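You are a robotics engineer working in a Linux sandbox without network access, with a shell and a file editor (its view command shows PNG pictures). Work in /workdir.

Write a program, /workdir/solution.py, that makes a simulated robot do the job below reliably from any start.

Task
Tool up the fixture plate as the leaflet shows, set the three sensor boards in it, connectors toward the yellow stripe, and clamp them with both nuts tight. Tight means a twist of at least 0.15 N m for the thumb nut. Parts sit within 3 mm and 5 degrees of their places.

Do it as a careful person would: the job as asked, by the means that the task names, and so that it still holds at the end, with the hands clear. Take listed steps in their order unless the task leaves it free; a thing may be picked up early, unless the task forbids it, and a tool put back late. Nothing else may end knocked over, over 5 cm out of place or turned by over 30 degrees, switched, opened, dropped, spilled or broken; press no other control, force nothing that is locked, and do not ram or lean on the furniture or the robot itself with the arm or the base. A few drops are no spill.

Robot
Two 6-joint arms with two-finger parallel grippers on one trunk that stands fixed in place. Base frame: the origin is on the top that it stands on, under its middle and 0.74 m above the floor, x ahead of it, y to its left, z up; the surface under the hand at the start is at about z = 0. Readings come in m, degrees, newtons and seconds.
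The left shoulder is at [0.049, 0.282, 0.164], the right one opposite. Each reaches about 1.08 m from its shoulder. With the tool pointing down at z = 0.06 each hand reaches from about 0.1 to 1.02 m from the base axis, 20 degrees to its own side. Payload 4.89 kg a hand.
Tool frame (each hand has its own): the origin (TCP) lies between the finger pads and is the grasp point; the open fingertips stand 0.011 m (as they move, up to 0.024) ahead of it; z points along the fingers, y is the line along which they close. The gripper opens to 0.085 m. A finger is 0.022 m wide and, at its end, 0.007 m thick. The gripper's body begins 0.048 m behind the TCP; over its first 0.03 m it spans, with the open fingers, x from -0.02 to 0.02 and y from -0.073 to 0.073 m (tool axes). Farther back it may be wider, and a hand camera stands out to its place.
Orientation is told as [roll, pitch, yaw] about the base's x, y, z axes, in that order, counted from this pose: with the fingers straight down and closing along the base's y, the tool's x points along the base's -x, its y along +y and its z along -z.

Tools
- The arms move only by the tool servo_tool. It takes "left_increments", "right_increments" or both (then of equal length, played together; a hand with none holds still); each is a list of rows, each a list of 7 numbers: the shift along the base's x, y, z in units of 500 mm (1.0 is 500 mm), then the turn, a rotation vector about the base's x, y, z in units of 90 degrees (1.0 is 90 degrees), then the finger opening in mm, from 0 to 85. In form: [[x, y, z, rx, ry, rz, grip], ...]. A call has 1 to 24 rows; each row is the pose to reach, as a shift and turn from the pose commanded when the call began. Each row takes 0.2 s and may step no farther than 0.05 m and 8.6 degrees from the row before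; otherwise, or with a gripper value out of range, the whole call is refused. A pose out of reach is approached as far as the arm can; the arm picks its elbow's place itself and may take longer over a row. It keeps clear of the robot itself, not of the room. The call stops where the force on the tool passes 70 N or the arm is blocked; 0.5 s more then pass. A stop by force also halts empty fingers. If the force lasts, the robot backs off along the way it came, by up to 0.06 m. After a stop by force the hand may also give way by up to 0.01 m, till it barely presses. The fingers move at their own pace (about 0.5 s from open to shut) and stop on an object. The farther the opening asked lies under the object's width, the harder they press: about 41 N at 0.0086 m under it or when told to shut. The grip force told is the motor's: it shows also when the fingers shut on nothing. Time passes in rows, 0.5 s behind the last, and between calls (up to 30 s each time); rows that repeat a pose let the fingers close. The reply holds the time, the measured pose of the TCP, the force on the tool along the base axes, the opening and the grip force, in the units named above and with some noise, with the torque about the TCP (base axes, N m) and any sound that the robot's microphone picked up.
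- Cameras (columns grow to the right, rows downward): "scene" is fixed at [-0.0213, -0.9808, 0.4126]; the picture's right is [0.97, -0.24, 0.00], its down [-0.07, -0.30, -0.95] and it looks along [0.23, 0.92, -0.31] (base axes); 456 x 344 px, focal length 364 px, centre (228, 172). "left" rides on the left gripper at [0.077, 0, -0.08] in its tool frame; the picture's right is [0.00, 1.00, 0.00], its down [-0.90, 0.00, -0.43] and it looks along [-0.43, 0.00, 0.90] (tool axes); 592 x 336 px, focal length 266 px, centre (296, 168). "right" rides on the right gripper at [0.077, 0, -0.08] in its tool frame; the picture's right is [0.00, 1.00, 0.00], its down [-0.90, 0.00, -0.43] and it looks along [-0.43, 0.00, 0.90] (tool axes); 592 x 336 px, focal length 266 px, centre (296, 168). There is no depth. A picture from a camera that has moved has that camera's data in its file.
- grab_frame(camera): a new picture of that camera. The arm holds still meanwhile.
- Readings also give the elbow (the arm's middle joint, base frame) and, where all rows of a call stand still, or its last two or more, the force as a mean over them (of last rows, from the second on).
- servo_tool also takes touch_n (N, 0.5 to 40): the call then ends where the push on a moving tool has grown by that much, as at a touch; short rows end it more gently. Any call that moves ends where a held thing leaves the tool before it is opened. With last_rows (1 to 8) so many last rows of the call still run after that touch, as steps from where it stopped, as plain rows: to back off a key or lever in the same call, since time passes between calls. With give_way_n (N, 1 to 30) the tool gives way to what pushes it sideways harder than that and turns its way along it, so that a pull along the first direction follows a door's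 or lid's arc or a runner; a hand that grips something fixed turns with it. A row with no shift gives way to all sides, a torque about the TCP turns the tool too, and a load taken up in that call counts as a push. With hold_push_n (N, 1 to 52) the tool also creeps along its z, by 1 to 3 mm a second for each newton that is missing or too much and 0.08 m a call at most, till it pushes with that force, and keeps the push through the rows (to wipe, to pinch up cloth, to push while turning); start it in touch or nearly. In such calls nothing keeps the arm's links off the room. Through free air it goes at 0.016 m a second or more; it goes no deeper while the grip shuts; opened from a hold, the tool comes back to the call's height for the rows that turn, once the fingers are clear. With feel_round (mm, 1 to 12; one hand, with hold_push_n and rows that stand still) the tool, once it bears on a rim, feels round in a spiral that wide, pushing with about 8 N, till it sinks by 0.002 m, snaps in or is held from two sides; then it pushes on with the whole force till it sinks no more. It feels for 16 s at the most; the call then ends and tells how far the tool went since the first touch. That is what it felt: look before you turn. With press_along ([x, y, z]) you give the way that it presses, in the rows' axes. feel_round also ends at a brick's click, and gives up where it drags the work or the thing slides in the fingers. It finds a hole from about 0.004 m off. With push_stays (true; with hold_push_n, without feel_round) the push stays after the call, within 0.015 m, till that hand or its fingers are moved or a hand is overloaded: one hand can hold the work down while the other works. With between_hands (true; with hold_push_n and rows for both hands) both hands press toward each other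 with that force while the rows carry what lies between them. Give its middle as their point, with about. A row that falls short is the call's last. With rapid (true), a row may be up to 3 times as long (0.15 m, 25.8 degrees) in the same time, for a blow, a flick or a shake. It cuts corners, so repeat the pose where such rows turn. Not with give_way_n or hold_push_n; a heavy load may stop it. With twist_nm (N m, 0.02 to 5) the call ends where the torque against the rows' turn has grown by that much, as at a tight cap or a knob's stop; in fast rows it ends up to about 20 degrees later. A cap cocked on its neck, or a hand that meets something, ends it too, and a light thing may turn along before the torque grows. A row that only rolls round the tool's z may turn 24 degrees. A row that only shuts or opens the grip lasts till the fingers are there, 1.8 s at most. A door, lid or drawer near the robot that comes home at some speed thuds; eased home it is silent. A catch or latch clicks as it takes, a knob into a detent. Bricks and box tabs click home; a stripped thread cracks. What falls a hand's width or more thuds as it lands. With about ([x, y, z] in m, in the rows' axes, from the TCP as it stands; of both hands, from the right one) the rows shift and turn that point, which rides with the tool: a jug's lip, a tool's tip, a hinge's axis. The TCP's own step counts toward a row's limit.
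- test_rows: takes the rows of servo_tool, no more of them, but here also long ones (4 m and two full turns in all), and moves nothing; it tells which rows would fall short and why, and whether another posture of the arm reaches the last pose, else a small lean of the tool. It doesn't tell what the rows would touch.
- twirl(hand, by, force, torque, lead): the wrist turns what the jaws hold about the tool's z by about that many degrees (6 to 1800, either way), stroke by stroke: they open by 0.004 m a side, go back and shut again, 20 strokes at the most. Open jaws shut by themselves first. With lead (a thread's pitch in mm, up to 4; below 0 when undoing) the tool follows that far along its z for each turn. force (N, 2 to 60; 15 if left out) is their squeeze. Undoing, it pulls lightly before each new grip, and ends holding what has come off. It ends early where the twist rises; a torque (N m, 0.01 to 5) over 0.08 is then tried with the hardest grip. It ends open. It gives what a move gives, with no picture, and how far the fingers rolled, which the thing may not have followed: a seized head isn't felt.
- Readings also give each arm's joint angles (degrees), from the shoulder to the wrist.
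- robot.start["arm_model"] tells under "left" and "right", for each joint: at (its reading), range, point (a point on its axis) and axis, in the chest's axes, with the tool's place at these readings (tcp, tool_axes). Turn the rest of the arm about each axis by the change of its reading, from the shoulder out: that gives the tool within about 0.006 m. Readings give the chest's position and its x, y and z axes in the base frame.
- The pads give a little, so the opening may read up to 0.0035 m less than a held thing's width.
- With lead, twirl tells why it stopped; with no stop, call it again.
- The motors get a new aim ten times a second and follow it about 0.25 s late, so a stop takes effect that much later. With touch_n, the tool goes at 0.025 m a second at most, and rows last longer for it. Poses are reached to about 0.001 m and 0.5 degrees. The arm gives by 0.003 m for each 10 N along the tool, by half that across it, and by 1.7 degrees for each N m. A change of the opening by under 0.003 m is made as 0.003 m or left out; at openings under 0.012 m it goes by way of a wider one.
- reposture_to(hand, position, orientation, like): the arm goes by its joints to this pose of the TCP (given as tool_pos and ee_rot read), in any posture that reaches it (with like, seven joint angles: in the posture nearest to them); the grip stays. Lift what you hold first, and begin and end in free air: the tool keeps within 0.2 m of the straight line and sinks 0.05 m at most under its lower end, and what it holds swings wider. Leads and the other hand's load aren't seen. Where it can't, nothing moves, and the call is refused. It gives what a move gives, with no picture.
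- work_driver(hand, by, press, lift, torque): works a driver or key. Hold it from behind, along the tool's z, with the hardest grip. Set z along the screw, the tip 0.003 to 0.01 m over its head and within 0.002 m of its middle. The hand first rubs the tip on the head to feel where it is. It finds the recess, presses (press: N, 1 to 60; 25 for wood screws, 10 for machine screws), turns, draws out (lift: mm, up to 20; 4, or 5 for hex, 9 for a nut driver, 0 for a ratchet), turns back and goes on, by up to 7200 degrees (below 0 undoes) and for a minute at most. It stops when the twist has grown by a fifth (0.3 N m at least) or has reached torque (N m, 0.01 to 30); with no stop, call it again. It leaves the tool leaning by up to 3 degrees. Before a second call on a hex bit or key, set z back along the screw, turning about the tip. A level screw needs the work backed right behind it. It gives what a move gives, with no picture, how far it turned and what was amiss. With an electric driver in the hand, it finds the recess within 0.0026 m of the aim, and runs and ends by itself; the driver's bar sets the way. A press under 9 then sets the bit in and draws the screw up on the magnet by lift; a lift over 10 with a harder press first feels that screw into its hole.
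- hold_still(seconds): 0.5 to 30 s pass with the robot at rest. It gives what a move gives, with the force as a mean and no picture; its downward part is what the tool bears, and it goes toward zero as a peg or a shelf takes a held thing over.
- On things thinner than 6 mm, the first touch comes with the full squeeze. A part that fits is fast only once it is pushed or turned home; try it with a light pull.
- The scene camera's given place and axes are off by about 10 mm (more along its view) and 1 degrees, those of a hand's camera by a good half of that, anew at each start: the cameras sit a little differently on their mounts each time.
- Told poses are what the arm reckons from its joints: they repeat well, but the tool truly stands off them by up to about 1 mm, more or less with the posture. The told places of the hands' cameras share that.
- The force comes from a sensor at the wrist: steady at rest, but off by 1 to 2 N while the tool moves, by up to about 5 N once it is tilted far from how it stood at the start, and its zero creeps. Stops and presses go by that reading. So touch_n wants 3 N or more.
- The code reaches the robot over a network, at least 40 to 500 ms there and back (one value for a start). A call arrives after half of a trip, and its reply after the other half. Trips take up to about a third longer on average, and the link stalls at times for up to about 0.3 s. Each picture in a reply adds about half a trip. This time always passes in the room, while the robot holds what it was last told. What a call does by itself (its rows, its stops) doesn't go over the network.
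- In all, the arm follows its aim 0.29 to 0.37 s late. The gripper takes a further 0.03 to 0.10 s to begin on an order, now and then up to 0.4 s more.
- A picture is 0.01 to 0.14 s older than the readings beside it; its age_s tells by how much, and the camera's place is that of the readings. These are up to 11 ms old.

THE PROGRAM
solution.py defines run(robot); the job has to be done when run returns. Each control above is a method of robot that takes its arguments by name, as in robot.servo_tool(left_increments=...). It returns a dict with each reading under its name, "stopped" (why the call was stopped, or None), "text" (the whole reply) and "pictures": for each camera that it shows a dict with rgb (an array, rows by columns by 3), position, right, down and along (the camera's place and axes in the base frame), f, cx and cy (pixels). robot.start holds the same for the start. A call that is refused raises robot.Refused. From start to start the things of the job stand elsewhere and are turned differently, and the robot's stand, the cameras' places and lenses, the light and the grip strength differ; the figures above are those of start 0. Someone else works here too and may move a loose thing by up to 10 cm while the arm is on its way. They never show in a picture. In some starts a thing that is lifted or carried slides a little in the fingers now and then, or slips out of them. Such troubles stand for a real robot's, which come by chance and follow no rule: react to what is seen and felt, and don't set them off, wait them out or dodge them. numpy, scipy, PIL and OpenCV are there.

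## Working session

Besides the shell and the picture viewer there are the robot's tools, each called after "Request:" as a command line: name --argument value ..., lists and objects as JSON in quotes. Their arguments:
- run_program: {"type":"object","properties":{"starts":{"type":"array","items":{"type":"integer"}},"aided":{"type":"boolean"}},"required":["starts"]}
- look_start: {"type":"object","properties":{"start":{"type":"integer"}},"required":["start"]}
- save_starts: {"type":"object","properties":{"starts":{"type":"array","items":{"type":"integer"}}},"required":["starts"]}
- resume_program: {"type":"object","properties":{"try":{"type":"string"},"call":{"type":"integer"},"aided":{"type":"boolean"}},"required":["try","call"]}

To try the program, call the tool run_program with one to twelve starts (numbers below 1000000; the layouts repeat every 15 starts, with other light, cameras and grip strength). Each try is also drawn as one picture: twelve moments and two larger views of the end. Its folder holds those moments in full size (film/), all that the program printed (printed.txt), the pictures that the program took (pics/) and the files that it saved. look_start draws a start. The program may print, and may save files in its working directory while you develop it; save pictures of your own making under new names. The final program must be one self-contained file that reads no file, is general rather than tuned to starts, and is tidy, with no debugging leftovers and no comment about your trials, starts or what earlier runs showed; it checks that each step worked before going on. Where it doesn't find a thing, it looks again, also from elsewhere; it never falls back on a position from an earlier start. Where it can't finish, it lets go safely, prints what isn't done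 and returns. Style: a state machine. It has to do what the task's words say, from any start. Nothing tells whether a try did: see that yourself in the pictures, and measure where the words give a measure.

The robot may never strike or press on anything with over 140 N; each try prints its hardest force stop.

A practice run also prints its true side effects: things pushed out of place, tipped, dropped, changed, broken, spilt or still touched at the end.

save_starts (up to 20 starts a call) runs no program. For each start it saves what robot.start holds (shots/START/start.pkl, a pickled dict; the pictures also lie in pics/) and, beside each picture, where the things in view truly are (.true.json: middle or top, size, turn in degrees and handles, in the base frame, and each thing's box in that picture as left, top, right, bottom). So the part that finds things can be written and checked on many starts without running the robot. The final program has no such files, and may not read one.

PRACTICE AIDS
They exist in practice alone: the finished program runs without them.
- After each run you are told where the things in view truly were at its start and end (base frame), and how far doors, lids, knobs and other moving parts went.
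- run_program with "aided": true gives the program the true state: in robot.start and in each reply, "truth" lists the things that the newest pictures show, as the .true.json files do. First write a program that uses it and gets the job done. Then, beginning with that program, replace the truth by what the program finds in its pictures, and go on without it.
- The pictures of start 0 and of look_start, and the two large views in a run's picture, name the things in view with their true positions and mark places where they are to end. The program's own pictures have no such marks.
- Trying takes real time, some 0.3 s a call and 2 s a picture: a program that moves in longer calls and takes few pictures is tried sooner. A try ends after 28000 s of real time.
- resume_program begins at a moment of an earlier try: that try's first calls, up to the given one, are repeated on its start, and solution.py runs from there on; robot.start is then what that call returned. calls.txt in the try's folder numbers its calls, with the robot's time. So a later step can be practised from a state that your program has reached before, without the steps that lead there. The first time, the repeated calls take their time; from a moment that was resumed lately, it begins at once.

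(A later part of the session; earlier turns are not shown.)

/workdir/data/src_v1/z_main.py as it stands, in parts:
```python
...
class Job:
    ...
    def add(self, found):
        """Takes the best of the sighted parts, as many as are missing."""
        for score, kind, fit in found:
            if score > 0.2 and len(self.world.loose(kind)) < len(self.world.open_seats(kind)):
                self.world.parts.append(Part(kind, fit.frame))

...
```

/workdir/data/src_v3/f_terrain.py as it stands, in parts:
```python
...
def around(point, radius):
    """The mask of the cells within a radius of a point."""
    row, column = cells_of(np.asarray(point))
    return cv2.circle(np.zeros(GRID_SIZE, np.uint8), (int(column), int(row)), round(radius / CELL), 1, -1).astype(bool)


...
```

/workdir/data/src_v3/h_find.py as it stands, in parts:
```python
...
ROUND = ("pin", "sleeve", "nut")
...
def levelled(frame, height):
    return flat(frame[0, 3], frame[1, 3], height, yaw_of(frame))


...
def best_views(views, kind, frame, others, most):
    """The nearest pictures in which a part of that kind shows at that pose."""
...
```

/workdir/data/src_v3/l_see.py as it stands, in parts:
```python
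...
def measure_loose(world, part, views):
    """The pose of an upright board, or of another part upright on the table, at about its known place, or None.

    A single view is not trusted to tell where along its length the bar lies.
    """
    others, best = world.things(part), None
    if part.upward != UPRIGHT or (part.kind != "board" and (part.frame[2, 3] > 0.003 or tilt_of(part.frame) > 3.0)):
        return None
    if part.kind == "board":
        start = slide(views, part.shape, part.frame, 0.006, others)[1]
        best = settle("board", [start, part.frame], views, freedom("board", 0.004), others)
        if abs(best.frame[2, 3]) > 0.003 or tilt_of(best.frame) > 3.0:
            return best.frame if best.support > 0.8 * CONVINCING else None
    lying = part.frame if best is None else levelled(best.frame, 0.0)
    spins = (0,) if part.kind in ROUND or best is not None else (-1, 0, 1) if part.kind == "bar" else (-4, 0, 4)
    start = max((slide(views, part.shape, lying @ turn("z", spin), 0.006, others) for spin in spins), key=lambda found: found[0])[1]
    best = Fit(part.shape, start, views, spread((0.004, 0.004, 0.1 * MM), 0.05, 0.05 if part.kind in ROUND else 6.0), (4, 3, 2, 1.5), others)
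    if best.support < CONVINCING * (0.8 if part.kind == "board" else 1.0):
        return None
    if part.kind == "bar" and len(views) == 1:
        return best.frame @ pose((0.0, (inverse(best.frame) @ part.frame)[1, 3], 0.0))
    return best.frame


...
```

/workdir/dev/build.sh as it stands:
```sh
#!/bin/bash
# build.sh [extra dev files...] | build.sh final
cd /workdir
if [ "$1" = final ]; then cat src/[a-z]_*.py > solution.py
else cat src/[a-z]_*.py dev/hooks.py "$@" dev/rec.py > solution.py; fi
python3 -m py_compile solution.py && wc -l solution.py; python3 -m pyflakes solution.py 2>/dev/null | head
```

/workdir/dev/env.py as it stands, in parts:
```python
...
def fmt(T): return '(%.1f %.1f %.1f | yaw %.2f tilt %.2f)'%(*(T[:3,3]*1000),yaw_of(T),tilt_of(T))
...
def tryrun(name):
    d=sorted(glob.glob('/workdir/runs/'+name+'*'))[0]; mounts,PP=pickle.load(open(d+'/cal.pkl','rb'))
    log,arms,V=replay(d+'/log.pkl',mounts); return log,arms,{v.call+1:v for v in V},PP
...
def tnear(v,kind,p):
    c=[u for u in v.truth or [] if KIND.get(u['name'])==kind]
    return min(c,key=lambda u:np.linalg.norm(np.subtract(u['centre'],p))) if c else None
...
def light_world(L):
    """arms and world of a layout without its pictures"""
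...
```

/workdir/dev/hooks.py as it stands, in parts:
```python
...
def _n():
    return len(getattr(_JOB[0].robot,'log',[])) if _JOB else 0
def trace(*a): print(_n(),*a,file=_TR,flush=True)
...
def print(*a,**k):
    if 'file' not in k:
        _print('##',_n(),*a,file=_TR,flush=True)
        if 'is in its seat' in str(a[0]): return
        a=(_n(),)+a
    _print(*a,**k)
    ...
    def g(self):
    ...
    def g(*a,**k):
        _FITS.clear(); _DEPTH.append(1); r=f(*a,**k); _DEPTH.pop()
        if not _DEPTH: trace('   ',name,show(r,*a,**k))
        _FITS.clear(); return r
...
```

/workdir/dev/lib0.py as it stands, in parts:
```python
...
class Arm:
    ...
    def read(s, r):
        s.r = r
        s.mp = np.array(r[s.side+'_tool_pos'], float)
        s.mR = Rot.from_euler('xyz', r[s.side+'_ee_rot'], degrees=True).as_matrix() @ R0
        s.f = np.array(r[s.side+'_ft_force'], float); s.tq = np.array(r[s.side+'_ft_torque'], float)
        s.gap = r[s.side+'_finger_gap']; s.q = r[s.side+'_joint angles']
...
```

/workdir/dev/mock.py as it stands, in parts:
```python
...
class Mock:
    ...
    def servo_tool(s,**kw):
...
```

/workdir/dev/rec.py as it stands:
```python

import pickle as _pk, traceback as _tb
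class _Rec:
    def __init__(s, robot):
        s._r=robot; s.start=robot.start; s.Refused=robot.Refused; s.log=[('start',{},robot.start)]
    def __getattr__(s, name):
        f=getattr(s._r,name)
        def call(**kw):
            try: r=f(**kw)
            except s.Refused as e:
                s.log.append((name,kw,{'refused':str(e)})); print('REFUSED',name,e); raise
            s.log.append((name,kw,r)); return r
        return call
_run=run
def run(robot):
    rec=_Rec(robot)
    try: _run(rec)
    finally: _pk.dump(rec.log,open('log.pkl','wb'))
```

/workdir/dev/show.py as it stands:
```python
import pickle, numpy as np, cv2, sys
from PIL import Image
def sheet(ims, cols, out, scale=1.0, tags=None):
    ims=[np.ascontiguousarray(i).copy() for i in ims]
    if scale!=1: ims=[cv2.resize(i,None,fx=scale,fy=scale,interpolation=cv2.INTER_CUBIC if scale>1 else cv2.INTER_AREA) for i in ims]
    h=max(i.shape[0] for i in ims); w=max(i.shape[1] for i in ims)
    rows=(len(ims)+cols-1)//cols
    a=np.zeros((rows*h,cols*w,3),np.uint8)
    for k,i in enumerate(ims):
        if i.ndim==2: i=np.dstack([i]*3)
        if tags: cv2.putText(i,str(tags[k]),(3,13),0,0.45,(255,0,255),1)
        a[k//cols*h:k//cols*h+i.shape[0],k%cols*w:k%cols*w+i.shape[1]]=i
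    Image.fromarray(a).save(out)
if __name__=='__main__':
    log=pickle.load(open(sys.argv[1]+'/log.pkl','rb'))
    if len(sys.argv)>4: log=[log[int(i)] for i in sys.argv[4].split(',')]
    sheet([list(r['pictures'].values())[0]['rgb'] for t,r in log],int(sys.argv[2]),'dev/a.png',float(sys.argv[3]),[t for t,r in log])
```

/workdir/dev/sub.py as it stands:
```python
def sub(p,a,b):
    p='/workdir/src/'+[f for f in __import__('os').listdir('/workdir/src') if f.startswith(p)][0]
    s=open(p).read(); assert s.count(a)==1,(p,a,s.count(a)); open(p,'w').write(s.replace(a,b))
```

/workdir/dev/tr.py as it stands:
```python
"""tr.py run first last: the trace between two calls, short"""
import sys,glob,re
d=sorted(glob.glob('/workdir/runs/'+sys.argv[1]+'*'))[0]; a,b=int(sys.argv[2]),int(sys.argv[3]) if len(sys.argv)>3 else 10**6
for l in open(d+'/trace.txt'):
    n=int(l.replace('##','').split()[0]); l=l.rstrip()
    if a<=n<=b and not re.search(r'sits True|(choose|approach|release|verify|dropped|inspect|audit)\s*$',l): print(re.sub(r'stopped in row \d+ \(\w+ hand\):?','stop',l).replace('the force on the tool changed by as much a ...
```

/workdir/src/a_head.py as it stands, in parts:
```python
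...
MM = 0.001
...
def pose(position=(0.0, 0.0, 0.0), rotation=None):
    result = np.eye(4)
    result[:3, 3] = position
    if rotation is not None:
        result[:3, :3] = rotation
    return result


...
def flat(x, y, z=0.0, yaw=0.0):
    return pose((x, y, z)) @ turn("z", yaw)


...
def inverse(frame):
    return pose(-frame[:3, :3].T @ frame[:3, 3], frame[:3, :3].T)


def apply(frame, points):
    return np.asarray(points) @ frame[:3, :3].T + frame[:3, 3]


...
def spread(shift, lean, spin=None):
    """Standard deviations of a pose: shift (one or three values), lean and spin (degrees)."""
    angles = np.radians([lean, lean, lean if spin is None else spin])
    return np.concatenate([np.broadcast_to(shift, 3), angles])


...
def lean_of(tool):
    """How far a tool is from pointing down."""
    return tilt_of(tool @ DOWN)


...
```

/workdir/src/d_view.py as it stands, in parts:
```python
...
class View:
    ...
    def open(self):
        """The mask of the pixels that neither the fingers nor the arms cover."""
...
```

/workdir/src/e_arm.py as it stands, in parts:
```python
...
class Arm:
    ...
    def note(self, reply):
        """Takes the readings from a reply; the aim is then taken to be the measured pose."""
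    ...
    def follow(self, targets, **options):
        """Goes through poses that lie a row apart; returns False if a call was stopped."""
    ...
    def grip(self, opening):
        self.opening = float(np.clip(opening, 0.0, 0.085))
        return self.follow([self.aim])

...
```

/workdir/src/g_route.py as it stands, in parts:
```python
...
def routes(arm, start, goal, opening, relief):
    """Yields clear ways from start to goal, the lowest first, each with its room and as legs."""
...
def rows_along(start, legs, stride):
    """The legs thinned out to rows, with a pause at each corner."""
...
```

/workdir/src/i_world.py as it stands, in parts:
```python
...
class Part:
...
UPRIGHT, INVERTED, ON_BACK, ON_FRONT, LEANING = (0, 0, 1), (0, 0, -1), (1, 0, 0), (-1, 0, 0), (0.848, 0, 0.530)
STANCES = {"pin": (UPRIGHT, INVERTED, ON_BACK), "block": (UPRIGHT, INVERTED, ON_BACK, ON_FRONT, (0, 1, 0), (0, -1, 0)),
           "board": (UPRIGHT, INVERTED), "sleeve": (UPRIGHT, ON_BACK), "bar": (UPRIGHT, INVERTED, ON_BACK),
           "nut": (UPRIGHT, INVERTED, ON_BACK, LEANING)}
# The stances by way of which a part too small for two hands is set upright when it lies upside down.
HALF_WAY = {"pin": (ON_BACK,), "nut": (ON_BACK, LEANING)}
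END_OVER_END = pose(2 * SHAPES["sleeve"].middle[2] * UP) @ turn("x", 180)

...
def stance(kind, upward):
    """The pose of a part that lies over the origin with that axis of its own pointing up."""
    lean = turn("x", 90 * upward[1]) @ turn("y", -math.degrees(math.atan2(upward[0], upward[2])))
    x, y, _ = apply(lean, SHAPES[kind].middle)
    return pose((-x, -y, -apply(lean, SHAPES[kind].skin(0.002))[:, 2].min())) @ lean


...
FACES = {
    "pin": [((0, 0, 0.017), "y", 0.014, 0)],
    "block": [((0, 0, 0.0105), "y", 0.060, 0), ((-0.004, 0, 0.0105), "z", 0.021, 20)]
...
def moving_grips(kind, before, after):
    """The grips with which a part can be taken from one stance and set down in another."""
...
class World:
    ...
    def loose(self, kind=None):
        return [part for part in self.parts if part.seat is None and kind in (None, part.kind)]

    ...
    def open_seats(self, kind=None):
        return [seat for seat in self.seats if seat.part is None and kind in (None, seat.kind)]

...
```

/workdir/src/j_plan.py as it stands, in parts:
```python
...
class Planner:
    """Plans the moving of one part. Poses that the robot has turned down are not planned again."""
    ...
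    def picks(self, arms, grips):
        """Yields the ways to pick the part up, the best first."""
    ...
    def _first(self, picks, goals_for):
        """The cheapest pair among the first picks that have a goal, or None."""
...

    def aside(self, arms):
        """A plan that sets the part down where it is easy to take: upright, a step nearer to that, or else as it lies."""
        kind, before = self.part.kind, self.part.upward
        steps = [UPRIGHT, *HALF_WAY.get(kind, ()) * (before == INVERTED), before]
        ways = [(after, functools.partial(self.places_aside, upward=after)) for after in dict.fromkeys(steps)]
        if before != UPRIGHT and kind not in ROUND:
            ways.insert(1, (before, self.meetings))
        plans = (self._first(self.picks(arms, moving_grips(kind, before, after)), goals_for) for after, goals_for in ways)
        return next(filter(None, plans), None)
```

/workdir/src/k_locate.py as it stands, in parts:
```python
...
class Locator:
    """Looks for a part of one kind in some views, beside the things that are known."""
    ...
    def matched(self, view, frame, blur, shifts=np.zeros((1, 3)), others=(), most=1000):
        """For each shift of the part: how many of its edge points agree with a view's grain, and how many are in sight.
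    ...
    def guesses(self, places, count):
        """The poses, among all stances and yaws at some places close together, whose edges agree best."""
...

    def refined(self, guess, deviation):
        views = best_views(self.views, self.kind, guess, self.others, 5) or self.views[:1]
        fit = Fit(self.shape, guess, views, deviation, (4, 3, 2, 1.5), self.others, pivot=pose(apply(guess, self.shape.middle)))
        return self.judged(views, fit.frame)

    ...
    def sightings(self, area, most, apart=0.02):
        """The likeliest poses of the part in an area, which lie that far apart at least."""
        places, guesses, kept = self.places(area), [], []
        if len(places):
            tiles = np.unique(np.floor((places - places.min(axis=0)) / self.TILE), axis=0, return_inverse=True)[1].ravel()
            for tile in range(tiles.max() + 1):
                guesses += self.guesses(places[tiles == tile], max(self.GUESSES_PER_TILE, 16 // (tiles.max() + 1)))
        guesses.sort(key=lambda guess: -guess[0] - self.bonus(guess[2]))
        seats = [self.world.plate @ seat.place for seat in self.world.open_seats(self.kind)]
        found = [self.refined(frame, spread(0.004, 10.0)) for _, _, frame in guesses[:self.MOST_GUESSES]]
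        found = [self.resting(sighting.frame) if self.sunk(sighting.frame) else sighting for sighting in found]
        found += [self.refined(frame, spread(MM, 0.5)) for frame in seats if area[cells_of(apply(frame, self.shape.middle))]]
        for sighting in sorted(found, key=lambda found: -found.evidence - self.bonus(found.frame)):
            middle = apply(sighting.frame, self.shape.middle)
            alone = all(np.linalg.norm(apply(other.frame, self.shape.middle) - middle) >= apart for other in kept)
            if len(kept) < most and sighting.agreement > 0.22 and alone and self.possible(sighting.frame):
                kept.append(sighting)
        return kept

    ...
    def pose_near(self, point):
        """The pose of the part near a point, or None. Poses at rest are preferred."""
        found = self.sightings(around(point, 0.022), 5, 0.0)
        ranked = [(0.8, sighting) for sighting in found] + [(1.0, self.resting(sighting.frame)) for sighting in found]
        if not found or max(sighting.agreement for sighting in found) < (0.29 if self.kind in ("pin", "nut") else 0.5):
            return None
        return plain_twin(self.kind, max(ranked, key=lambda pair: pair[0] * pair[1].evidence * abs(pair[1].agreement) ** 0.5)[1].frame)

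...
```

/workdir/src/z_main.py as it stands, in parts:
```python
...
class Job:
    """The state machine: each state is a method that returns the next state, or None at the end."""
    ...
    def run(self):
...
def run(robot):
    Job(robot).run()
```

```bash
cd /workdir; python3 dev/tr.py 036_start0 451 575 | cut -c1-260; python3 dev/tr.py 036_start1 368 378 | cut -c1-200;  python3 dev/tr.py 036_start1 639 648 | cut -c1-200; python3 - <<'E'
exec(open('/workdir/dev/env.py').read())
log,arms,V,PP=tryrun('036_start0')
ks=[k for k in sorted(V) if 458<k<=479]; print(ks)
sheet([V[k].rgb for k in ks],3,'dev/a.png',0.8,ks)
E
```

```text
451     sightings 5 views 104/0.89 (509.8 260.3 -0.6|y-164.5 t0.6) | 88/0.90 (510.1 260.3 20.5|y-7.0 t178.7) | 67/0.73 (510.2 260.4 20.4|y173.3 t178.9) | 66/0.63 (519.2 263.0 -0.3|y15.4 t3.0)
451     measure_loose 5 views sup 0.89 n 513 [-0.0 -0.0 -0.1|0.0 0.0 0.0]
451 examine 7.9s block(510.0 260.3 -0.3|y-164.5 t0.1)
454     measure_loose 1 views sup 0.05 n 4 NONE
457     lower [0.2 0.4 9.8|-0.3 -0.1 -0.3] [-1.2  0.6  2. ] stop
## 457 A bar was not gripped.
459 grasp  gap 32.0 F [-0.1  0.8  0.1]
479     sightings 5 views 54/0.39 (332.5 -286.8 15.1|y170.9 t180.0) | 54/0.53 (328.6 -286.0 0.1|y-90.3 t0.0) | 51/0.51 (334.1 -286.2 0.7|y89.6 t1.2) | 29/0.38 (345.1 -282.8 10.9|y91.7 t6.1)
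479     measure_loose 5 views sup 0.53 n 384 NONE
479 examine 10.3s bar(327.8 -286.0 0.1|y-90.3 t0.0)
482     measure_loose 1 views sup 0.87 n 78 [-0.0 -0.6 -0.0|-0.0 0.0 -0.1]
484     lower [0.4 -0.2 0.2|-0.1 0.1 -0.0] [-0.2  0.2 -0.3]
485 grasp  gap 22.0 F [ 0.  -0.4  0.7]
488 carry  gap 22.0 F [-0.4 -1.2 -0.9]
498    taker gap 0.012 [ 0.9 -4.  -0.2] [ 0.24 -0.04 -0.12]
504 hand_over  gap 12.0 F [ 0.9 -4.  -0.2]
506 put_aside 1.6s
## 506 A bar is set down to be taken again.
507     lower [1.1 0.1 0.8|-0.1 -0.3 -0.1] [-0.2 -2.1 -0.8] stop
509 set_down  gap 22.4 F [-0.1 -2.2 -1.1]
525     sightings 5 views 73/0.51 (374.4 -263.1 10.9|y75.3 t90.1) | 30/0.31 (372.2 -271.5 18.5|y79.3 t160.9) | 23/0.34 (387.6 -270.7 0.6|y74.9 t5.9) | 21/0.29 (374.0 -268.9 19.1|y75.8 t88.8)
525     measure_loose 5 views sup 0.00 n 0 NONE
525 examine 9.8s bar(374.4 -263.1 11.0|y75.0 t90.0)
527     measure_loose 1 views sup 0.00 n 0 NONE
529     lower [-0.2 0.1 0.0|0.0 0.1 -0.1] [ 0.4 -1.4 -0.1]
530 grasp  gap 12.0 F [ 0.  -1.3 -0.3]
533 carry  gap 12.0 F [ 0.1 -2.2 -2.4]
543    taker gap 0.022 [-0.6 -1.6  2.3] [0.46 0.03 0.16]
549 hand_over  gap 22.0 F [-0.6 -1.6  2.3]
550 put_aside 1.5s
## 550 A bar is set down to be taken again.
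551     lower [-0.1 -0.6 0.5|-0.1 0.2 0.0] [-1.5  1.2 -0.2] stop
553 set_down  gap 32.4 F [-0.4  0.7  0.2]
570     sightings 5 views 60/0.43 (331.1 -249.9 18.3|y34.1 t178.7) | 56/0.59 (324.6 -250.2 0.1|y89.9 t0.9) | 55/0.41 (347.6 -250.3 16.6|y-150.4 t178.8)
570     measure_loose 5 views sup 0.55 n 401 [0.5 -0.2 0.0|-0.0 0.0 -0.0]
570 examine 10.3s bar(323.9 -250.2 0.1|y-90.0 t0.0)
368     sightings 5 views 110/0.59 (392.6 100.3 18.5|y-61.5 t179.9) | 100/0.84 (392.6 100.6 0.4|y105.2 t0.9) | 75/0.69 (382.3 97.7 0.3|y105.2 t0.8) | 75/0.69 (403.1 103.4 0.4|y105.2 t0.9)
368     measure_loose 5 views sup 0.88 n 761 [0.0 0.0 0.0|-0.0 0.0 -0.0]
368 examine 9.7s bar(392.7 100.4 0.2|y-74.8 t0.0)
371     measure_loose 1 views sup 0.87 n 29 [0.3 0.0 0.0|0.0 -0.0 -0.0]
373     lower [0.3 0.1 0.3|-0.0 -0.0 0.2] [ 1.2 -1.8  1.6]
374 grasp  gap 14.0 F [ 1.2 -2.2  1.3]
376 carry  gap 0.0 F [ 1.6 -1.8  1.5] stop the held thing left the tool
## 376 A pin slipped out of the fingers.
639     sightings 5 views 82/0.85 (354.8 309.4 12.6|y-59.8 t90.1) | 77/0.82 (365.4 291.4 12.4|y120.0 t89.4) | 69/0.66 (354.8 309.4 12.8|y120.5 t90.2) | 66/0.64 (365.4 291.3 12.5|y-59.9 t89.6)
639     measure_loose 5 views sup 0.00 n 0 NONE
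639 examine 7.1s block(354.9 309.4 12.9|y-59.8 t90.0)
641     measure_loose 1 views sup 0.00 n 0 NONE
643     lower [0.1 0.1 -0.1|0.1 0.1 0.1] [ 0.5 -1.5  1.9]
644 grasp  gap 59.8 F [ 0.7 -1.4  2.3]
646 carry  gap 0.0 F [ 1.7 -1.7  1.3] stop the held thing left the tool
## 646 A block slipped out of the fingers.
[463, 468, 473, 475, 479]
```

View /workdir/dev/a.png

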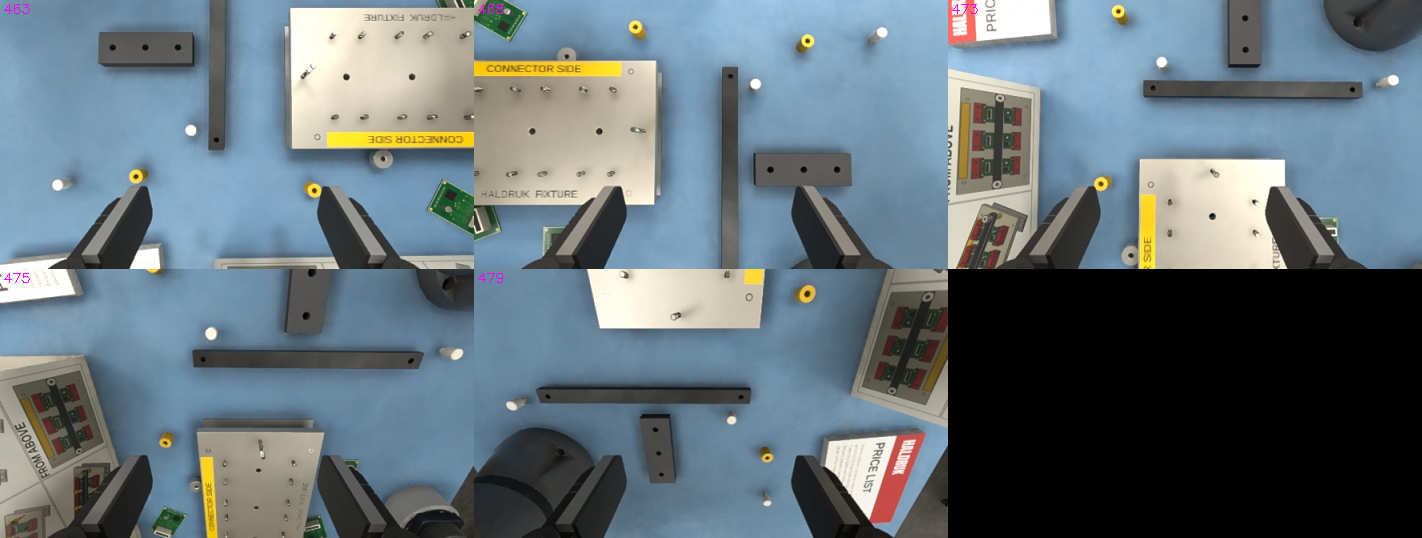

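```bash
cd /workdir; cat > /tmp/e3.py <<'E'
exec(open('/workdir/dev/sub.py').read())
sub('i_','"bar": (UPRIGHT, INVERTED, ON_BACK),','"bar": (UPRIGHT, INVERTED, ON_BACK, ON_FRONT),')
sub('k_','''    def refined(self, guess, deviation):
        views = best_views(self.views, self.kind, guess, self.others, 5) or self.views[:1]
''','''    def lengthwise(self, views, frame):
        """The pose shifted along its y axis, where few edges hold a long part, to where they agree best."""
        shifts = np.arange(-0.14, 0.14, 0.002)[:, None] * frame[:3, 1]
        total, count = sum(self.matched(view, frame, 1.0, shifts) for view in views)
        return pose(shifts[np.argmax(total - self.CHANCE * count - np.linalg.norm(shifts, axis=1))]) @ frame

    def refined(self, guess, deviation):
        views = best_views(self.views, self.kind, guess, self.others, 5) or self.views[:1]
''')
sub('k_','''        found = self.sightings(around(point, 0.022), 5, 0.0)
''','''        found = self.sightings(around(point, 0.022), 5, 0.0)
''')
sub('k_','''        found = [self.refined(frame, spread(0.004, 10.0)) for _, _, frame in guesses[:self.MOST_GUESSES]]
''','''        found = [self.refined(frame, spread(0.004, 10.0)) for _, _, frame in guesses[:self.MOST_GUESSES]]
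        if self.kind == "bar":
            found = [self.refined(self.lengthwise(sighting.frame), spread(0.004, 10.0)) for sighting in found]
''')
sub('k_','def lengthwise(self, views, frame):','def lengthwise(self, frame):')
sub('k_','self.matched(view, frame, 1.0, shifts) for view in views)','self.matched(view, frame, 1.0, shifts) for view in self.views)')
sub('l_','''    lying = part.frame if best is None else levelled(best.frame, 0.0)
''','''    lying = part.frame if best is None else levelled(best.frame, 0.0)
    if part.kind == "bar" and len(views) > 1:
        lying = Locator(world, "bar", views, (part,)).lengthwise(lying)
''')
s=open('/workdir/src/j_plan.py').read()
a=s.index('    def aside(self, arms):')
s=s[:a]+'''    def laid_down(self, arms, after):
        """A plan that sets the part on the table in a stance; if it can, at a place from where it can be righted."""
        kind, goals_for = self.part.kind, functools.partial(self.places_aside, upward=after)
        plan = self._first(self.picks(arms, moving_grips(kind, self.part.upward, after)), goals_for)
        if plan is None or after == UPRIGHT:
            return plan
        cost, pick, plain = plan
        goals = itertools.islice(goals_for(pick.arm, pick.grip, pick.frame @ pick.grip.tool), 30)
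        handy = (goal for goal in goals if Planner(self.world, Part(kind, goal.frame), self.refused).righted(arms))
        return cost, pick, next(handy, plain)

    def righted(self, arms):
        """A plan that sets the part down upright, with one hand or by way of the other, or else a step nearer to that."""
        kind, before = self.part.kind, self.part.upward
        plan = self.laid_down(arms, UPRIGHT)
        if plan is None and before != UPRIGHT and kind not in ROUND:
            return self._first(self.picks(arms, moving_grips(kind, before, before)), self.meetings)
        steps = (self.laid_down(arms, after) for after in HALF_WAY.get(kind, ()) if before == INVERTED)
        return plan or next(filter(None, steps), None)

    def aside(self, arms):
        """A plan that brings the part to where it is easy to take: righted, or else as it lies."""
        return self.righted(arms) or self.laid_down(arms, self.part.upward)
'''
open('/workdir/src/j_plan.py','w').write(s)
E
python3 /tmp/e3.py; cat > /tmp/d3.py <<'E'
exec(open('/workdir/dev/env.py').read())
def case(run,a,b,kind,p):
    log,arms,V,PP=tryrun(run); A,w=light_world(int(run.split('start')[1])%15); vs=[V[k] for k in sorted(V) if a<k<=b]
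    w.first_views=[V[k] for k in sorted(V) if k<89]
    q=w.loose(kind)[0]; w.parts.remove(q); t=time.time()
    F=Locator(w,kind,vs).pose_near(np.array(p)); u=[tnear(v,kind,p) for v in vs if tnear(v,kind,p)]
    q.frame=F; print(run,b,fmt(F),(q.middle-u[-1]['centre'])*1000 if u else None,'z axis',F[:3,2],'%.0fs'%(time.time()-t))
    if q.upward==UPRIGHT:
        q.frame=F@pose((0,0.05,0)); m=measure_loose(w,q,vs[:3]); print('   measure',m is not None and fmt(m))
case('036_start0',458,479,'bar',(0.338,-0.259,0.008))
case('036_start0',509,525,'bar',(0.374,-0.263,0.008))
case('036_start0',553,570,'bar',(0.324,-0.25,0.008))
case('036_start3',586,606,'bar',(0.38,-0.267,0.008))
A,w=light_world(1); q=w.loose('pin')[0]
for F in (flat(0.15,-0.1048,0.0,-148.8)@stance('pin',ON_BACK),flat(0.2295,-0.5859,0,74.8)@stance('pin',ON_BACK),flat(0.15,-0.1,0)@stance('pin',INVERTED)):
    q.frame=F; t=time.time(); p=Planner(w,q,[]).aside(A); print(fmt(p[2].frame),Part('pin',p[2].frame).upward,'%.0fs'%(time.time()-t))
    q.frame=p[2].frame; p=Planner(w,q,[]).aside(A); print('   then',fmt(p[2].frame),Part('pin',p[2].frame).upward,'%.0fs'%(time.time()-t))
E
timeout 570 python3 /tmp/d3.py
```

```text
036_start0 479 (244.3 -285.6 0.2 | yaw -90.30 tilt 0.04) [-1.6462  0.3854 -0.2948] z axis [0.0007 0.     1.    ] 12s
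   measure (244.4 -285.8 0.2 | yaw -90.25 tilt 0.04)
036_start0 525 (453.6 -284.4 11.1 | yaw 74.98 tilt 90.01) [0.682  0.3505 0.0839] z axis [-0.2598 -0.9657 -0.0001] 12s
036_start0 570 (266.9 -250.0 0.1 | yaw -90.07 tilt 0.06) [-1.0581 -0.0004 -0.4194] z axis [0.001  0.0001 1.    ] 13s
   measure (267.3 -250.3 0.0 | yaw -90.03 tilt 0.05)
036_start3 606 (398.2 -271.3 11.1 | yaw -15.39 tilt 90.02) [-0.0464 -0.2851  0.0856] z axis [-0.964   0.2657 -0.0004] 12s
(151.8 -78.2 7.0 | yaw -135.00 tilt 90.00) (1, 0, 0) 2s
   then (450.0 140.0 0.0 | yaw -150.00 tilt 0.00) (0, 0, 1) 3s
(160.0 -100.0 0.0 | yaw 105.00 tilt 0.00) (0, 0, 1) 1s
   then (160.0 -70.0 0.0 | yaw -90.00 tilt 0.00) (0, 0, 1) 3s
(160.0 -70.0 23.2 | yaw 0.00 tilt 180.00) (0, 0, -1) 2s
   then (160.0 -100.0 23.2 | yaw 0.00 tilt 180.00) (0, 0, -1) 4s
```

```bash
cd /workdir; python3 - <<'E'
exec(open('/workdir/dev/sub.py').read())
sub('i_','"pin": [((0, 0, 0.017), "y", 0.014, 0)],','"pin": [((0, 0, 0.017), "y", 0.014, 0), ((0, 0, 0.005), "y", 0.0072, 20)],')
E
cat > /tmp/d4.py <<'E'
exec(open('/workdir/dev/env.py').read())
for kind in STANCES:
    print(kind,[(b,a,dict(collections.Counter(round(g.width*1000) for g in moving_grips(kind,b,a)))) for b in STANCES[kind] for a in ([UPRIGHT] if b!=INVERTED else HALF_WAY.get(kind,[INVERTED])) if kind in ROUND])
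A,w=light_world(1); q=w.loose('pin')[0]; q.frame=flat(0.15,-0.1,0)@stance('pin',INVERTED)
for _ in range(3):
    t=time.time(); p=Planner(w,q,[]).aside(A); print(fmt(p[2].frame),Part('pin',p[2].frame).upward,p[1].grip.width,lean_of(p[1].frame@p[1].grip.tool),'%.0fs'%(time.time()-t)); q.frame=p[2].frame
E
timeout 570 python3 /tmp/d4.py
```

```text
pin [((0, 0, 1), (0, 0, 1), {14: 154}), ((0, 0, -1), (1, 0, 0), {7: 6}), ((1, 0, 0), (0, 0, 1), {14: 20})]
block []
board []
sleeve [((0, 0, 1), (0, 0, 1), {18: 118}), ((1, 0, 0), (0, 0, 1), {18: 10})]
bar []
nut [((0, 0, 1), (0, 0, 1), {25: 146}), ((0, 0, -1), (1, 0, 0), {25: 8}), ((0, 0, -1), (0.848, 0, 0.53), {}), ((1, 0, 0), (0, 0, 1), {25: 34}), ((0.848, 0, 0.53), (0, 0, 1), {25: 74})]
(151.8 -78.2 7.0 | yaw -135.00 tilt 90.00) (1, 0, 0) 0.0072 44.999999999999986 1s
(450.0 140.0 0.0 | yaw -150.00 tilt 0.00) (0, 0, 1) 0.014 30.00000000000003 1s
(420.0 140.0 0.0 | yaw 135.00 tilt 0.00) (0, 0, 1) 0.014 0.0 2s
```

```bash
cd /workdir; python3 - <<'E'
exec(open('/workdir/dev/sub.py').read())
sub('i_','''# The stances by way of which a part too small for two hands is set upright when it lies upside down.
HALF_WAY = {"pin": (ON_BACK,), "nut": (ON_BACK, LEANING)}
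''','')
sub('j_','''        """A plan that sets the part down upright, with one hand or by way of the other, or else a step nearer to that."""
        kind, before = self.part.kind, self.part.upward
        plan = self.laid_down(arms, UPRIGHT)
        if plan is None and before != UPRIGHT and kind not in ROUND:
            return self._first(self.picks(arms, moving_grips(kind, before, before)), self.meetings)
        steps = (self.laid_down(arms, after) for after in HALF_WAY.get(kind, ()) if before == INVERTED)
        return plan or next(filter(None, steps), None)
''','''        """A plan that sets the part down upright, if need be by way of the other hand.

        A round part is too small for two hands; if it is upside down, it is first laid on its side.
        """
        kind, before = self.part.kind, self.part.upward
        plan = self.laid_down(arms, UPRIGHT)
        if plan is not None or before == UPRIGHT:
            return plan
        if kind not in ROUND:
            return self._first(self.picks(arms, moving_grips(kind, before, before)), self.meetings)
        return self.laid_down(arms, ON_BACK) if before == INVERTED else None
''')
E
cat > dev/drops.py <<'E'

import os as _os, re as _re
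_START=int((_re.findall(r'start(\d+)',_os.getcwd()) or ['-1'])[-1]); _rng=np.random.default_rng()
_KIND={'support pin':'pin','stop block':'block','sensor board':'board','spacer sleeve':'sleeve','hold-down bar':'bar','thumb nut':'nut'}
_P={'pin':0.35,'block':0.2,'board':0.55,'sleeve':0.5,'bar':0.6,'nut':0.5}; _TRIED=set()
_travel=travel
def travel(arm,goal,relief):
    job=_JOB[0] if _JOB else None
    if job is None or arm.load is None or job.goal.seat is None: return _travel(arm,goal,relief)
    key=(job.part.kind,len(job.world.open_seats()))
    if key in _TRIED: return _travel(arm,goal,relief)
    _TRIED.add(key); r=next(routes(arm,arm.aim,goal,arm.gap,relief),None)
    if r is None or _rng.random()>_P[job.part.kind]: return _travel(arm,goal,relief)
    rows=rows_along(arm.aim,r[1],0.03)+[goal]*4; k=int(_rng.integers(1,len(rows)-3)); a=max(0,k-6)
    if a and not arm.follow(rows[:a]): return False
    R=arm.rows(rows[a:k+3]); L=list(R.values())[0]
    for row in L[k-a:]: row[6]=min(85,arm.gap/MM+9)
    arm.note(arm.robot.servo_tool(**R)); _print(_n(),'DROP',job.part.kind,fmt(arm.tool),'in plate',(apply(inverse(job.world.plate),arm.tool[:3,3])*1000).round())
    arm.robot.hold_still(seconds=0.5); arm.gap=0.0; arm.stopped='forced'; return False
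def _truth(job,part):
    c=[t for n,kw,r in job.robot.log[-14:] for t in r.get('truth') or [] if _KIND.get(t['name'])==part.kind][::-1]
    if not c: return 'no truth'
    t=min(c,key=lambda t:np.linalg.norm(np.subtract(t['centre'],part.middle))); return 'e%s t%s'%(((part.middle-t['centre'])*1000).round(),t['tilt'])
_ex=Job.examine
def examine(self):
    r=_ex(self)
    if not self.dead_ends: trace('      truth',_truth(self,self.world.parts[-1]))
    return r
Job.examine=examine
_pr=_print
def _print(*a,**k):
    if 'file' in k: return _pr(*a,**k)
    s=' '.join(map(str,a))
    if 'DROP' in s: _pr(s,file=_TR,flush=True)
    if 'done' in s or 'failed' in s or 'No way' in s or 'not found' in s: _pr(*a,**k)
E
dev/build.sh dev/drops.py; timeout 560 python3 dev/p.py 0 0 3 7 12
```

```text
2632 solution.py
0 27s pin(0.06,-0.30) R w14 o24 lean60 c44+7 ASIDE | block(0.11,0.29) R w26 o36 lean0 c61+22 | board(0.18,0.08) R w11 o20 lean0 c21+3 out6 ASIDE | board(0.29,0.45) R w11 o20 lean15 c27+3 ASIDE | board(0.48,0.05) R w11 o20 lean13 c28+2 ASIDE | nut(0.41,-0.06) L w25 o35 lean0 c22+4 ASIDE
3 21s pin(0.31,-0.45) R w14 o24 lean0 c63+22 | block(0.20,0.42) R w60 o68 lean0 c84+34 | board(0.30,0.11) R w32 o38 lean0 c40+52 | board(0.14,0.24) R w11 o20 lean6 c16+3 ASIDE | nut(0.23,-0.59) R w25 o35 lean29 c36+6 ASIDE
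7 19s pin(0.24,-0.50) L w14 o24 lean29 c27+9 ASIDE | board(0.36,0.34) R w32 o42 lean0 c4+69 | sleeve(0.36,-0.46) R w18 o27 lean0 c46+28
12 23s pin(0.30,-0.57) R w14 o24 lean0 c54+28 | block(0.01,0.20) R w26 o36 lean0 c40+36 | board(0.13,-0.05) R w32 o42 lean0 c17+53 out15 | board(0.30,0.38) R w32 o42 lean0 c3+67 | sleeve(0.29,-0.47) R w18 o27 lean29 c28+3 ASIDE | bar(0.09,-0.29) L w22 o32 lean14 c126+13 ASIDE
route time mean 0.12 max 0.19
```

Request:
run_program --starts '[4,5,6,7,8,9]' --aided true

```text
start 4: the program ran to its end; ended at 2397 s after 789 calls; force stops 0; side effects: none; picture: runs/037_start4/film.png
truly, at the start (base frame, m): support pin middle [0.259, -0.39, 0.012], turned -173.0 degrees; stop block middle [0.389, 0.212, 0.011], turned 162.0 degrees; stop block middle [0.103, -0.131, 0.011], turned 117.0 degrees; support pin middle [0.381, -0.485, 0.012], turned -127.0 degrees; stop block middle [0.195, 0.219, 0.011], turned 117.0 degrees; stop block middle [0.167, 0.077, 0.011], turned -140.0 degrees; sensor board middle [0.183, 0.135, 0.009], turned -108.0 degrees; support pin middle [0.31, -0.544, 0.012], turned -159.0 degrees; stop block middle [0.416, 0.332, 0.011], turned -9.0 degrees; stop block middle [0.16, 0.301, 0.011], turned 63.0 degrees; sensor board middle [0.487, 0.082, 0.006], turned -17.0 degrees; hold-down bar middle [0.252, -0.331, 0.008], turned 2.0 degrees; spacer sleeve middle [0.376, -0.412, 0.01], turned -31.0 degrees; spacer sleeve middle [0.318, -0.421, 0.01], turned 91.0 degrees; thumb nut middle [0.432, -0.283, 0.01], turned -176.0 degrees; thumb nut middle [0.444, -0.418, 0.01], turned 133.0 degrees
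truly, at the end (base frame, m): stop block middle [0.352, -0.222, 0.053], turned 90.0 degrees; stop block middle [0.352, -0.14, 0.053], turned 90.0 degrees; sensor board middle [0.305, -0.14, 0.062], turned -90.0 degrees; stop block middle [0.258, -0.222, 0.053], turned -90.0 degrees; sensor board middle [0.305, -0.222, 0.062], turned -90.0 degrees; hold-down bar middle [0.305, -0.141, 0.066], turned -90.0 degrees; thumb nut middle [0.305, -0.277, 0.083], turned 132.0 degrees; thumb nut middle [0.305, -0.003, 0.083], turned 162.0 degrees
790 The job is done.

start 5: the program ran to its end; ended at 4522 s after 1114 calls; force stops 0; side effects: none; picture: runs/037_start5/film.png
truly, at the start (base frame, m): support pin middle [0.495, -0.463, 0.012], turned -11.0 degrees; stop block middle [0.456, 0.164, 0.011], turned 1.0 degrees; support pin middle [0.449, -0.442, 0.012], turned 38.0 degrees; stop block middle [0.447, -0.055, 0.011], turned -103.0 degrees; stop block middle [0.353, 0.194, 0.011], turned 158.0 degrees; sensor board middle [0.435, 0.062, 0.006], turned 48.0 degrees; support pin middle [0.351, -0.595, 0.012], turned 141.0 degrees; stop block middle [0.489, 0.275, 0.011], turned -29.0 degrees; stop block middle [0.383, 0.271, 0.011], turned 83.0 degrees; hold-down bar middle [0.349, -0.361, 0.008], turned -12.0 degrees; thumb nut middle [0.353, -0.518, 0.01], turned 142.0 degrees; leaflet middle [0.625, -0.129, 0.133], turned -91.0 degrees; black antistatic tote middle [0.61, 0.29, 0.028], turned -90.0 degrees
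truly, at the end (base frame, m): stop block middle [0.352, -0.222, 0.053], turned 90.0 degrees; stop block middle [0.352, -0.14, 0.053], turned 90.0 degrees; sensor board middle [0.305, -0.14, 0.062], turned -90.0 degrees; stop block middle [0.258, -0.14, 0.053], turned -90.0 degrees; stop block middle [0.258, -0.058, 0.053], turned -90.0 degrees; sensor board middle [0.306, -0.059, 0.062], turned -90.0 degrees; stop block middle [0.258, -0.222, 0.053], turned -90.0 degrees; stop block middle [0.352, -0.058, 0.053], turned 90.0 degrees; sensor board middle [0.304, -0.222, 0.062], turned -90.0 degrees; hold-down bar middle [0.305, -0.14, 0.066], turned 90.0 degrees
1115 The job is done.

start 6: the program ran to its end; ended at 3429 s after 1067 calls; force stops 0; side effects: none; picture: runs/037_start6/film.png
truly, at the start (base frame, m): stop block middle [0.394, 0.206, 0.011], turned 149.0 degrees; stop block middle [0.324, 0.145, 0.011], turned 14.0 degrees; sensor board middle [0.451, 0.33, 0.006], turned -3.0 degrees; stop block middle [0.316, 0.231, 0.011], turned -102.0 degrees; stop block middle [0.467, 0.126, 0.011], turned -44.0 degrees; sensor board middle [0.224, 0.238, 0.024], turned -25.0 degrees; stop block middle [0.369, 0.365, 0.011], turned -119.0 degrees; stop block middle [0.484, 0.0, 0.011], turned -140.0 degrees; sensor board middle [0.433, -0.112, 0.006], turned 143.0 degrees; hold-down bar middle [0.052, -0.208, 0.008], turned 80.0 degrees; thumb nut middle [0.344, -0.43, 0.01], turned 74.0 degrees; leaflet middle [0.637, -0.123, 0.133], turned -91.0 degrees; black antistatic tote middle [0.61, 0.34, 0.028], turned -90.0 degrees; price list book middle [0.61, -0.51, 0.008], turned -84.0 degrees
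truly, at the end (base frame, m): stop block middle [0.258, -0.008, 0.053], turned -90.0 degrees; sensor board middle [0.305, -0.008, 0.062], turned -90.0 degrees; stop block middle [0.258, -0.172, 0.053], turned -90.0 degrees; stop block middle [0.258, -0.09, 0.053], turned -90.0 degrees; sensor board middle [0.305, -0.172, 0.062], turned -90.0 degrees; stop block middle [0.352, -0.09, 0.053], turned 90.0 degrees; stop block middle [0.352, -0.172, 0.053], turned 90.0 degrees; sensor board middle [0.304, -0.09, 0.062], turned -90.0 degrees; hold-down bar middle [0.305, -0.091, 0.066], turned 90.0 degrees; spacer sleeve middle [0.305, -0.227, 0.052], turned 163.0 degrees; thumb nut middle [0.305, -0.227, 0.083], turned 48.0 degrees; thumb nut middle [0.305, 0.047, 0.083], turned 51.0 degrees
1068 The job is done.

start 7: the program ran to its end; ended at 2769 s after 867 calls; force stops 0; side effects: none; picture: runs/037_start7/film.png
truly, at the start (base frame, m): stop block middle [0.45, 0.063, 0.011], turned 124.0 degrees; stop block middle [0.138, 0.201, 0.011], turned 78.0 degrees; sensor board middle [0.239, 0.261, 0.023], turned 33.0 degrees; support pin middle [0.11, -0.209, 0.012], turned -151.0 degrees; stop block middle [0.35, 0.159, 0.011], turned -131.0 degrees; stop block middle [0.435, 0.274, 0.011], turned -2.0 degrees; sensor board middle [0.356, 0.339, 0.006], turned 91.0 degrees; stop block middle [0.416, 0.404, 0.011], turned -45.0 degrees; stop block middle [0.458, 0.202, 0.011], turned 117.0 degrees; sensor board middle [0.166, 0.041, 0.006], turned 29.0 degrees; hold-down bar middle [0.404, -0.265, 0.008], turned 2.0 degrees; spacer sleeve middle [0.324, -0.325, 0.01], turned -9.0 degrees; thumb nut middle [0.398, -0.394, 0.01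], turned 90.0 degrees; thumb nut middle [0.493, -0.34, 0.01], turned 115.0 degrees; leaflet middle [0.625, 0.011, 0.133], turned -93.0 degrees; black antistatic tote middle [0.61, 0.39, 0.028], turned -90.0 degrees
truly, at the end (base frame, m): stop block middle [0.352, -0.122, 0.053], turned 90.0 degrees; stop block middle [0.258, -0.122, 0.053], turned -90.0 degrees; sensor board middle [0.304, 0.042, 0.062], turned -90.0 degrees; stop block middle [0.258, 0.042, 0.053], turned -90.0 degrees; stop block middle [0.258, -0.04, 0.053], turned -90.0 degrees; sensor board middle [0.305, -0.122, 0.062], turned -90.0 degrees; stop block middle [0.352, 0.042, 0.053], turned 90.0 degrees; stop block middle [0.352, -0.04, 0.053], turned 90.0 degrees; sensor board middle [0.304, -0.04, 0.062], turned -90.0 degrees; hold-down bar middle [0.305, -0.039, 0.066], turned 90.0 degrees; spacer sleeve middle [0.305, 0.097, 0.052], turned 10.0 degrees; thumb nut middle [0.305, 0.097, 0.083], turned 134.0 degrees
868 The job is done.

start 8: the program ran to its end; ended at 2942 s after 1015 calls; force stops 0; side effects: none; picture: runs/037_start8/film.png
truly, at the start (base frame, m): support pin middle [0.246, -0.596, 0.012], turned -25.0 degrees; stop block middle [0.374, 0.16, 0.011], turned -147.0 degrees; stop block middle [0.499, -0.059, 0.011], turned -84.0 degrees; sensor board middle [0.369, 0.371, 0.006], turned -130.0 degrees; support pin middle [0.413, -0.145, 0.012], turned -33.0 degrees; stop block middle [0.403, 0.275, 0.011], turned -97.0 degrees; support pin middle [0.285, -0.389, 0.012], turned 168.0 degrees; stop block middle [0.351, 0.244, 0.011], turned 105.0 degrees; stop block middle [0.438, -0.037, 0.011], turned -72.0 degrees; sensor board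 middle [0.498, 0.069, 0.006], turned 180.0 degrees; hold-down bar middle [0.467, -0.263, 0.008], turned 83.0 degrees; spacer sleeve middle [0.403, -0.502, 0.01], turned -97.0 degrees; thumb nut middle [0.402, -0.354, 0.01], turned 153.0 degrees; thumb nut middle [0.338, -0.396, 0.01], turned -40.0 degrees; black antistatic tote middle [0.61, 0.29, 0.028], turned -90.0 degrees; leaflet middle [0.634, -0.14, 0.133], turned -90.0 degrees
truly, at the end (base frame, m): stop block middle [0.352, -0.222, 0.053], turned 89.0 degrees; stop block middle [0.352, -0.14, 0.053], turned 90.0 degrees; sensor board middle [0.305, -0.139, 0.062], turned -90.0 degrees; stop block middle [0.258, -0.058, 0.053], turned -90.0 degrees; stop block middle [0.258, -0.222, 0.053], turned -90.0 degrees; sensor board middle [0.305, -0.222, 0.062], turned -90.0 degrees; stop block middle [0.352, -0.058, 0.053], turned 90.0 degrees; stop block middle [0.258, -0.14, 0.053], turned -90.0 degrees; sensor board middle [0.305, -0.058, 0.062], turned -90.0 degrees; hold-down bar middle [0.305, -0.141, 0.066], turned 90.0 degrees; spacer sleeve middle [0.305, -0.277, 0.052], turned 120.0 degrees; thumb nut middle [0.305, -0.277, 0.083], turned 128.0 degrees; thumb nut middle [0.305, -0.003, 0.083], turned -62.0 degrees
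1016 The job is done.

start 9: the program ran to its end; ended at 2384 s after 788 calls; force stops 0; side effects: none; picture: runs/037_start9/film.png
truly, at the start (base frame, m): stop block middle [0.383, 0.625, 0.011], turned 50.0 degrees; stop block middle [0.462, 0.242, 0.011], turned -141.0 degrees; sensor board middle [0.31, 0.405, 0.025], turned 128.0 degrees; stop block middle [0.415, 0.481, 0.011], turned -179.0 degrees; stop block middle [0.259, 0.654, 0.011], turned 2.0 degrees; sensor board middle [0.176, 0.246, 0.006], turned -89.0 degrees; stop block middle [0.55, 0.411, 0.011], turned 118.0 degrees; stop block middle [0.443, 0.528, 0.011], turned 174.0 degrees; sensor board middle [0.44, 0.373, 0.006], turned 9.0 degrees; hold-down bar middle [0.457, 0.009, 0.008], turned 83.0 degrees; leaflet middle [0.641, 0.125, 0.133], turned -91.0 degrees; black antistatic tote middle [0.61, 0.59, 0.028], turned -90.0 degrees; board rest middle [0.278, 0.458, 0.009], turned -84.0 degrees; price list book middle [0.61, -0.26, 0.008], turned -84.0 degrees
truly, at the end (base frame, m): stop block middle [0.258, 0.16, 0.053], turned -90.0 degrees; stop block middle [0.352, 0.078, 0.053], turned 90.0 degrees; sensor board middle [0.304, 0.16, 0.062], turned -90.0 degrees; stop block middle [0.352, 0.242, 0.053], turned 90.0 degrees; stop block middle [0.258, 0.242, 0.053], turned -90.0 degrees; sensor board middle [0.305, 0.078, 0.062], turned -90.0 degrees; stop block middle [0.352, 0.16, 0.053], turned 90.0 degrees; stop block middle [0.258, 0.078, 0.053], turned -90.0 degrees; sensor board middle [0.305, 0.242, 0.062], turned -90.0 degrees; hold-down bar middle [0.305, 0.16, 0.066], turned 90.0 degrees; spacer sleeve middle [0.305, 0.297, 0.052],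 turned -1.0 degrees; thumb nut middle [0.305, 0.297, 0.083], turned 152.0 degrees; thumb nut middle [0.305, 0.023, 0.083], turned 158.0 degrees
789 The job is done.
```

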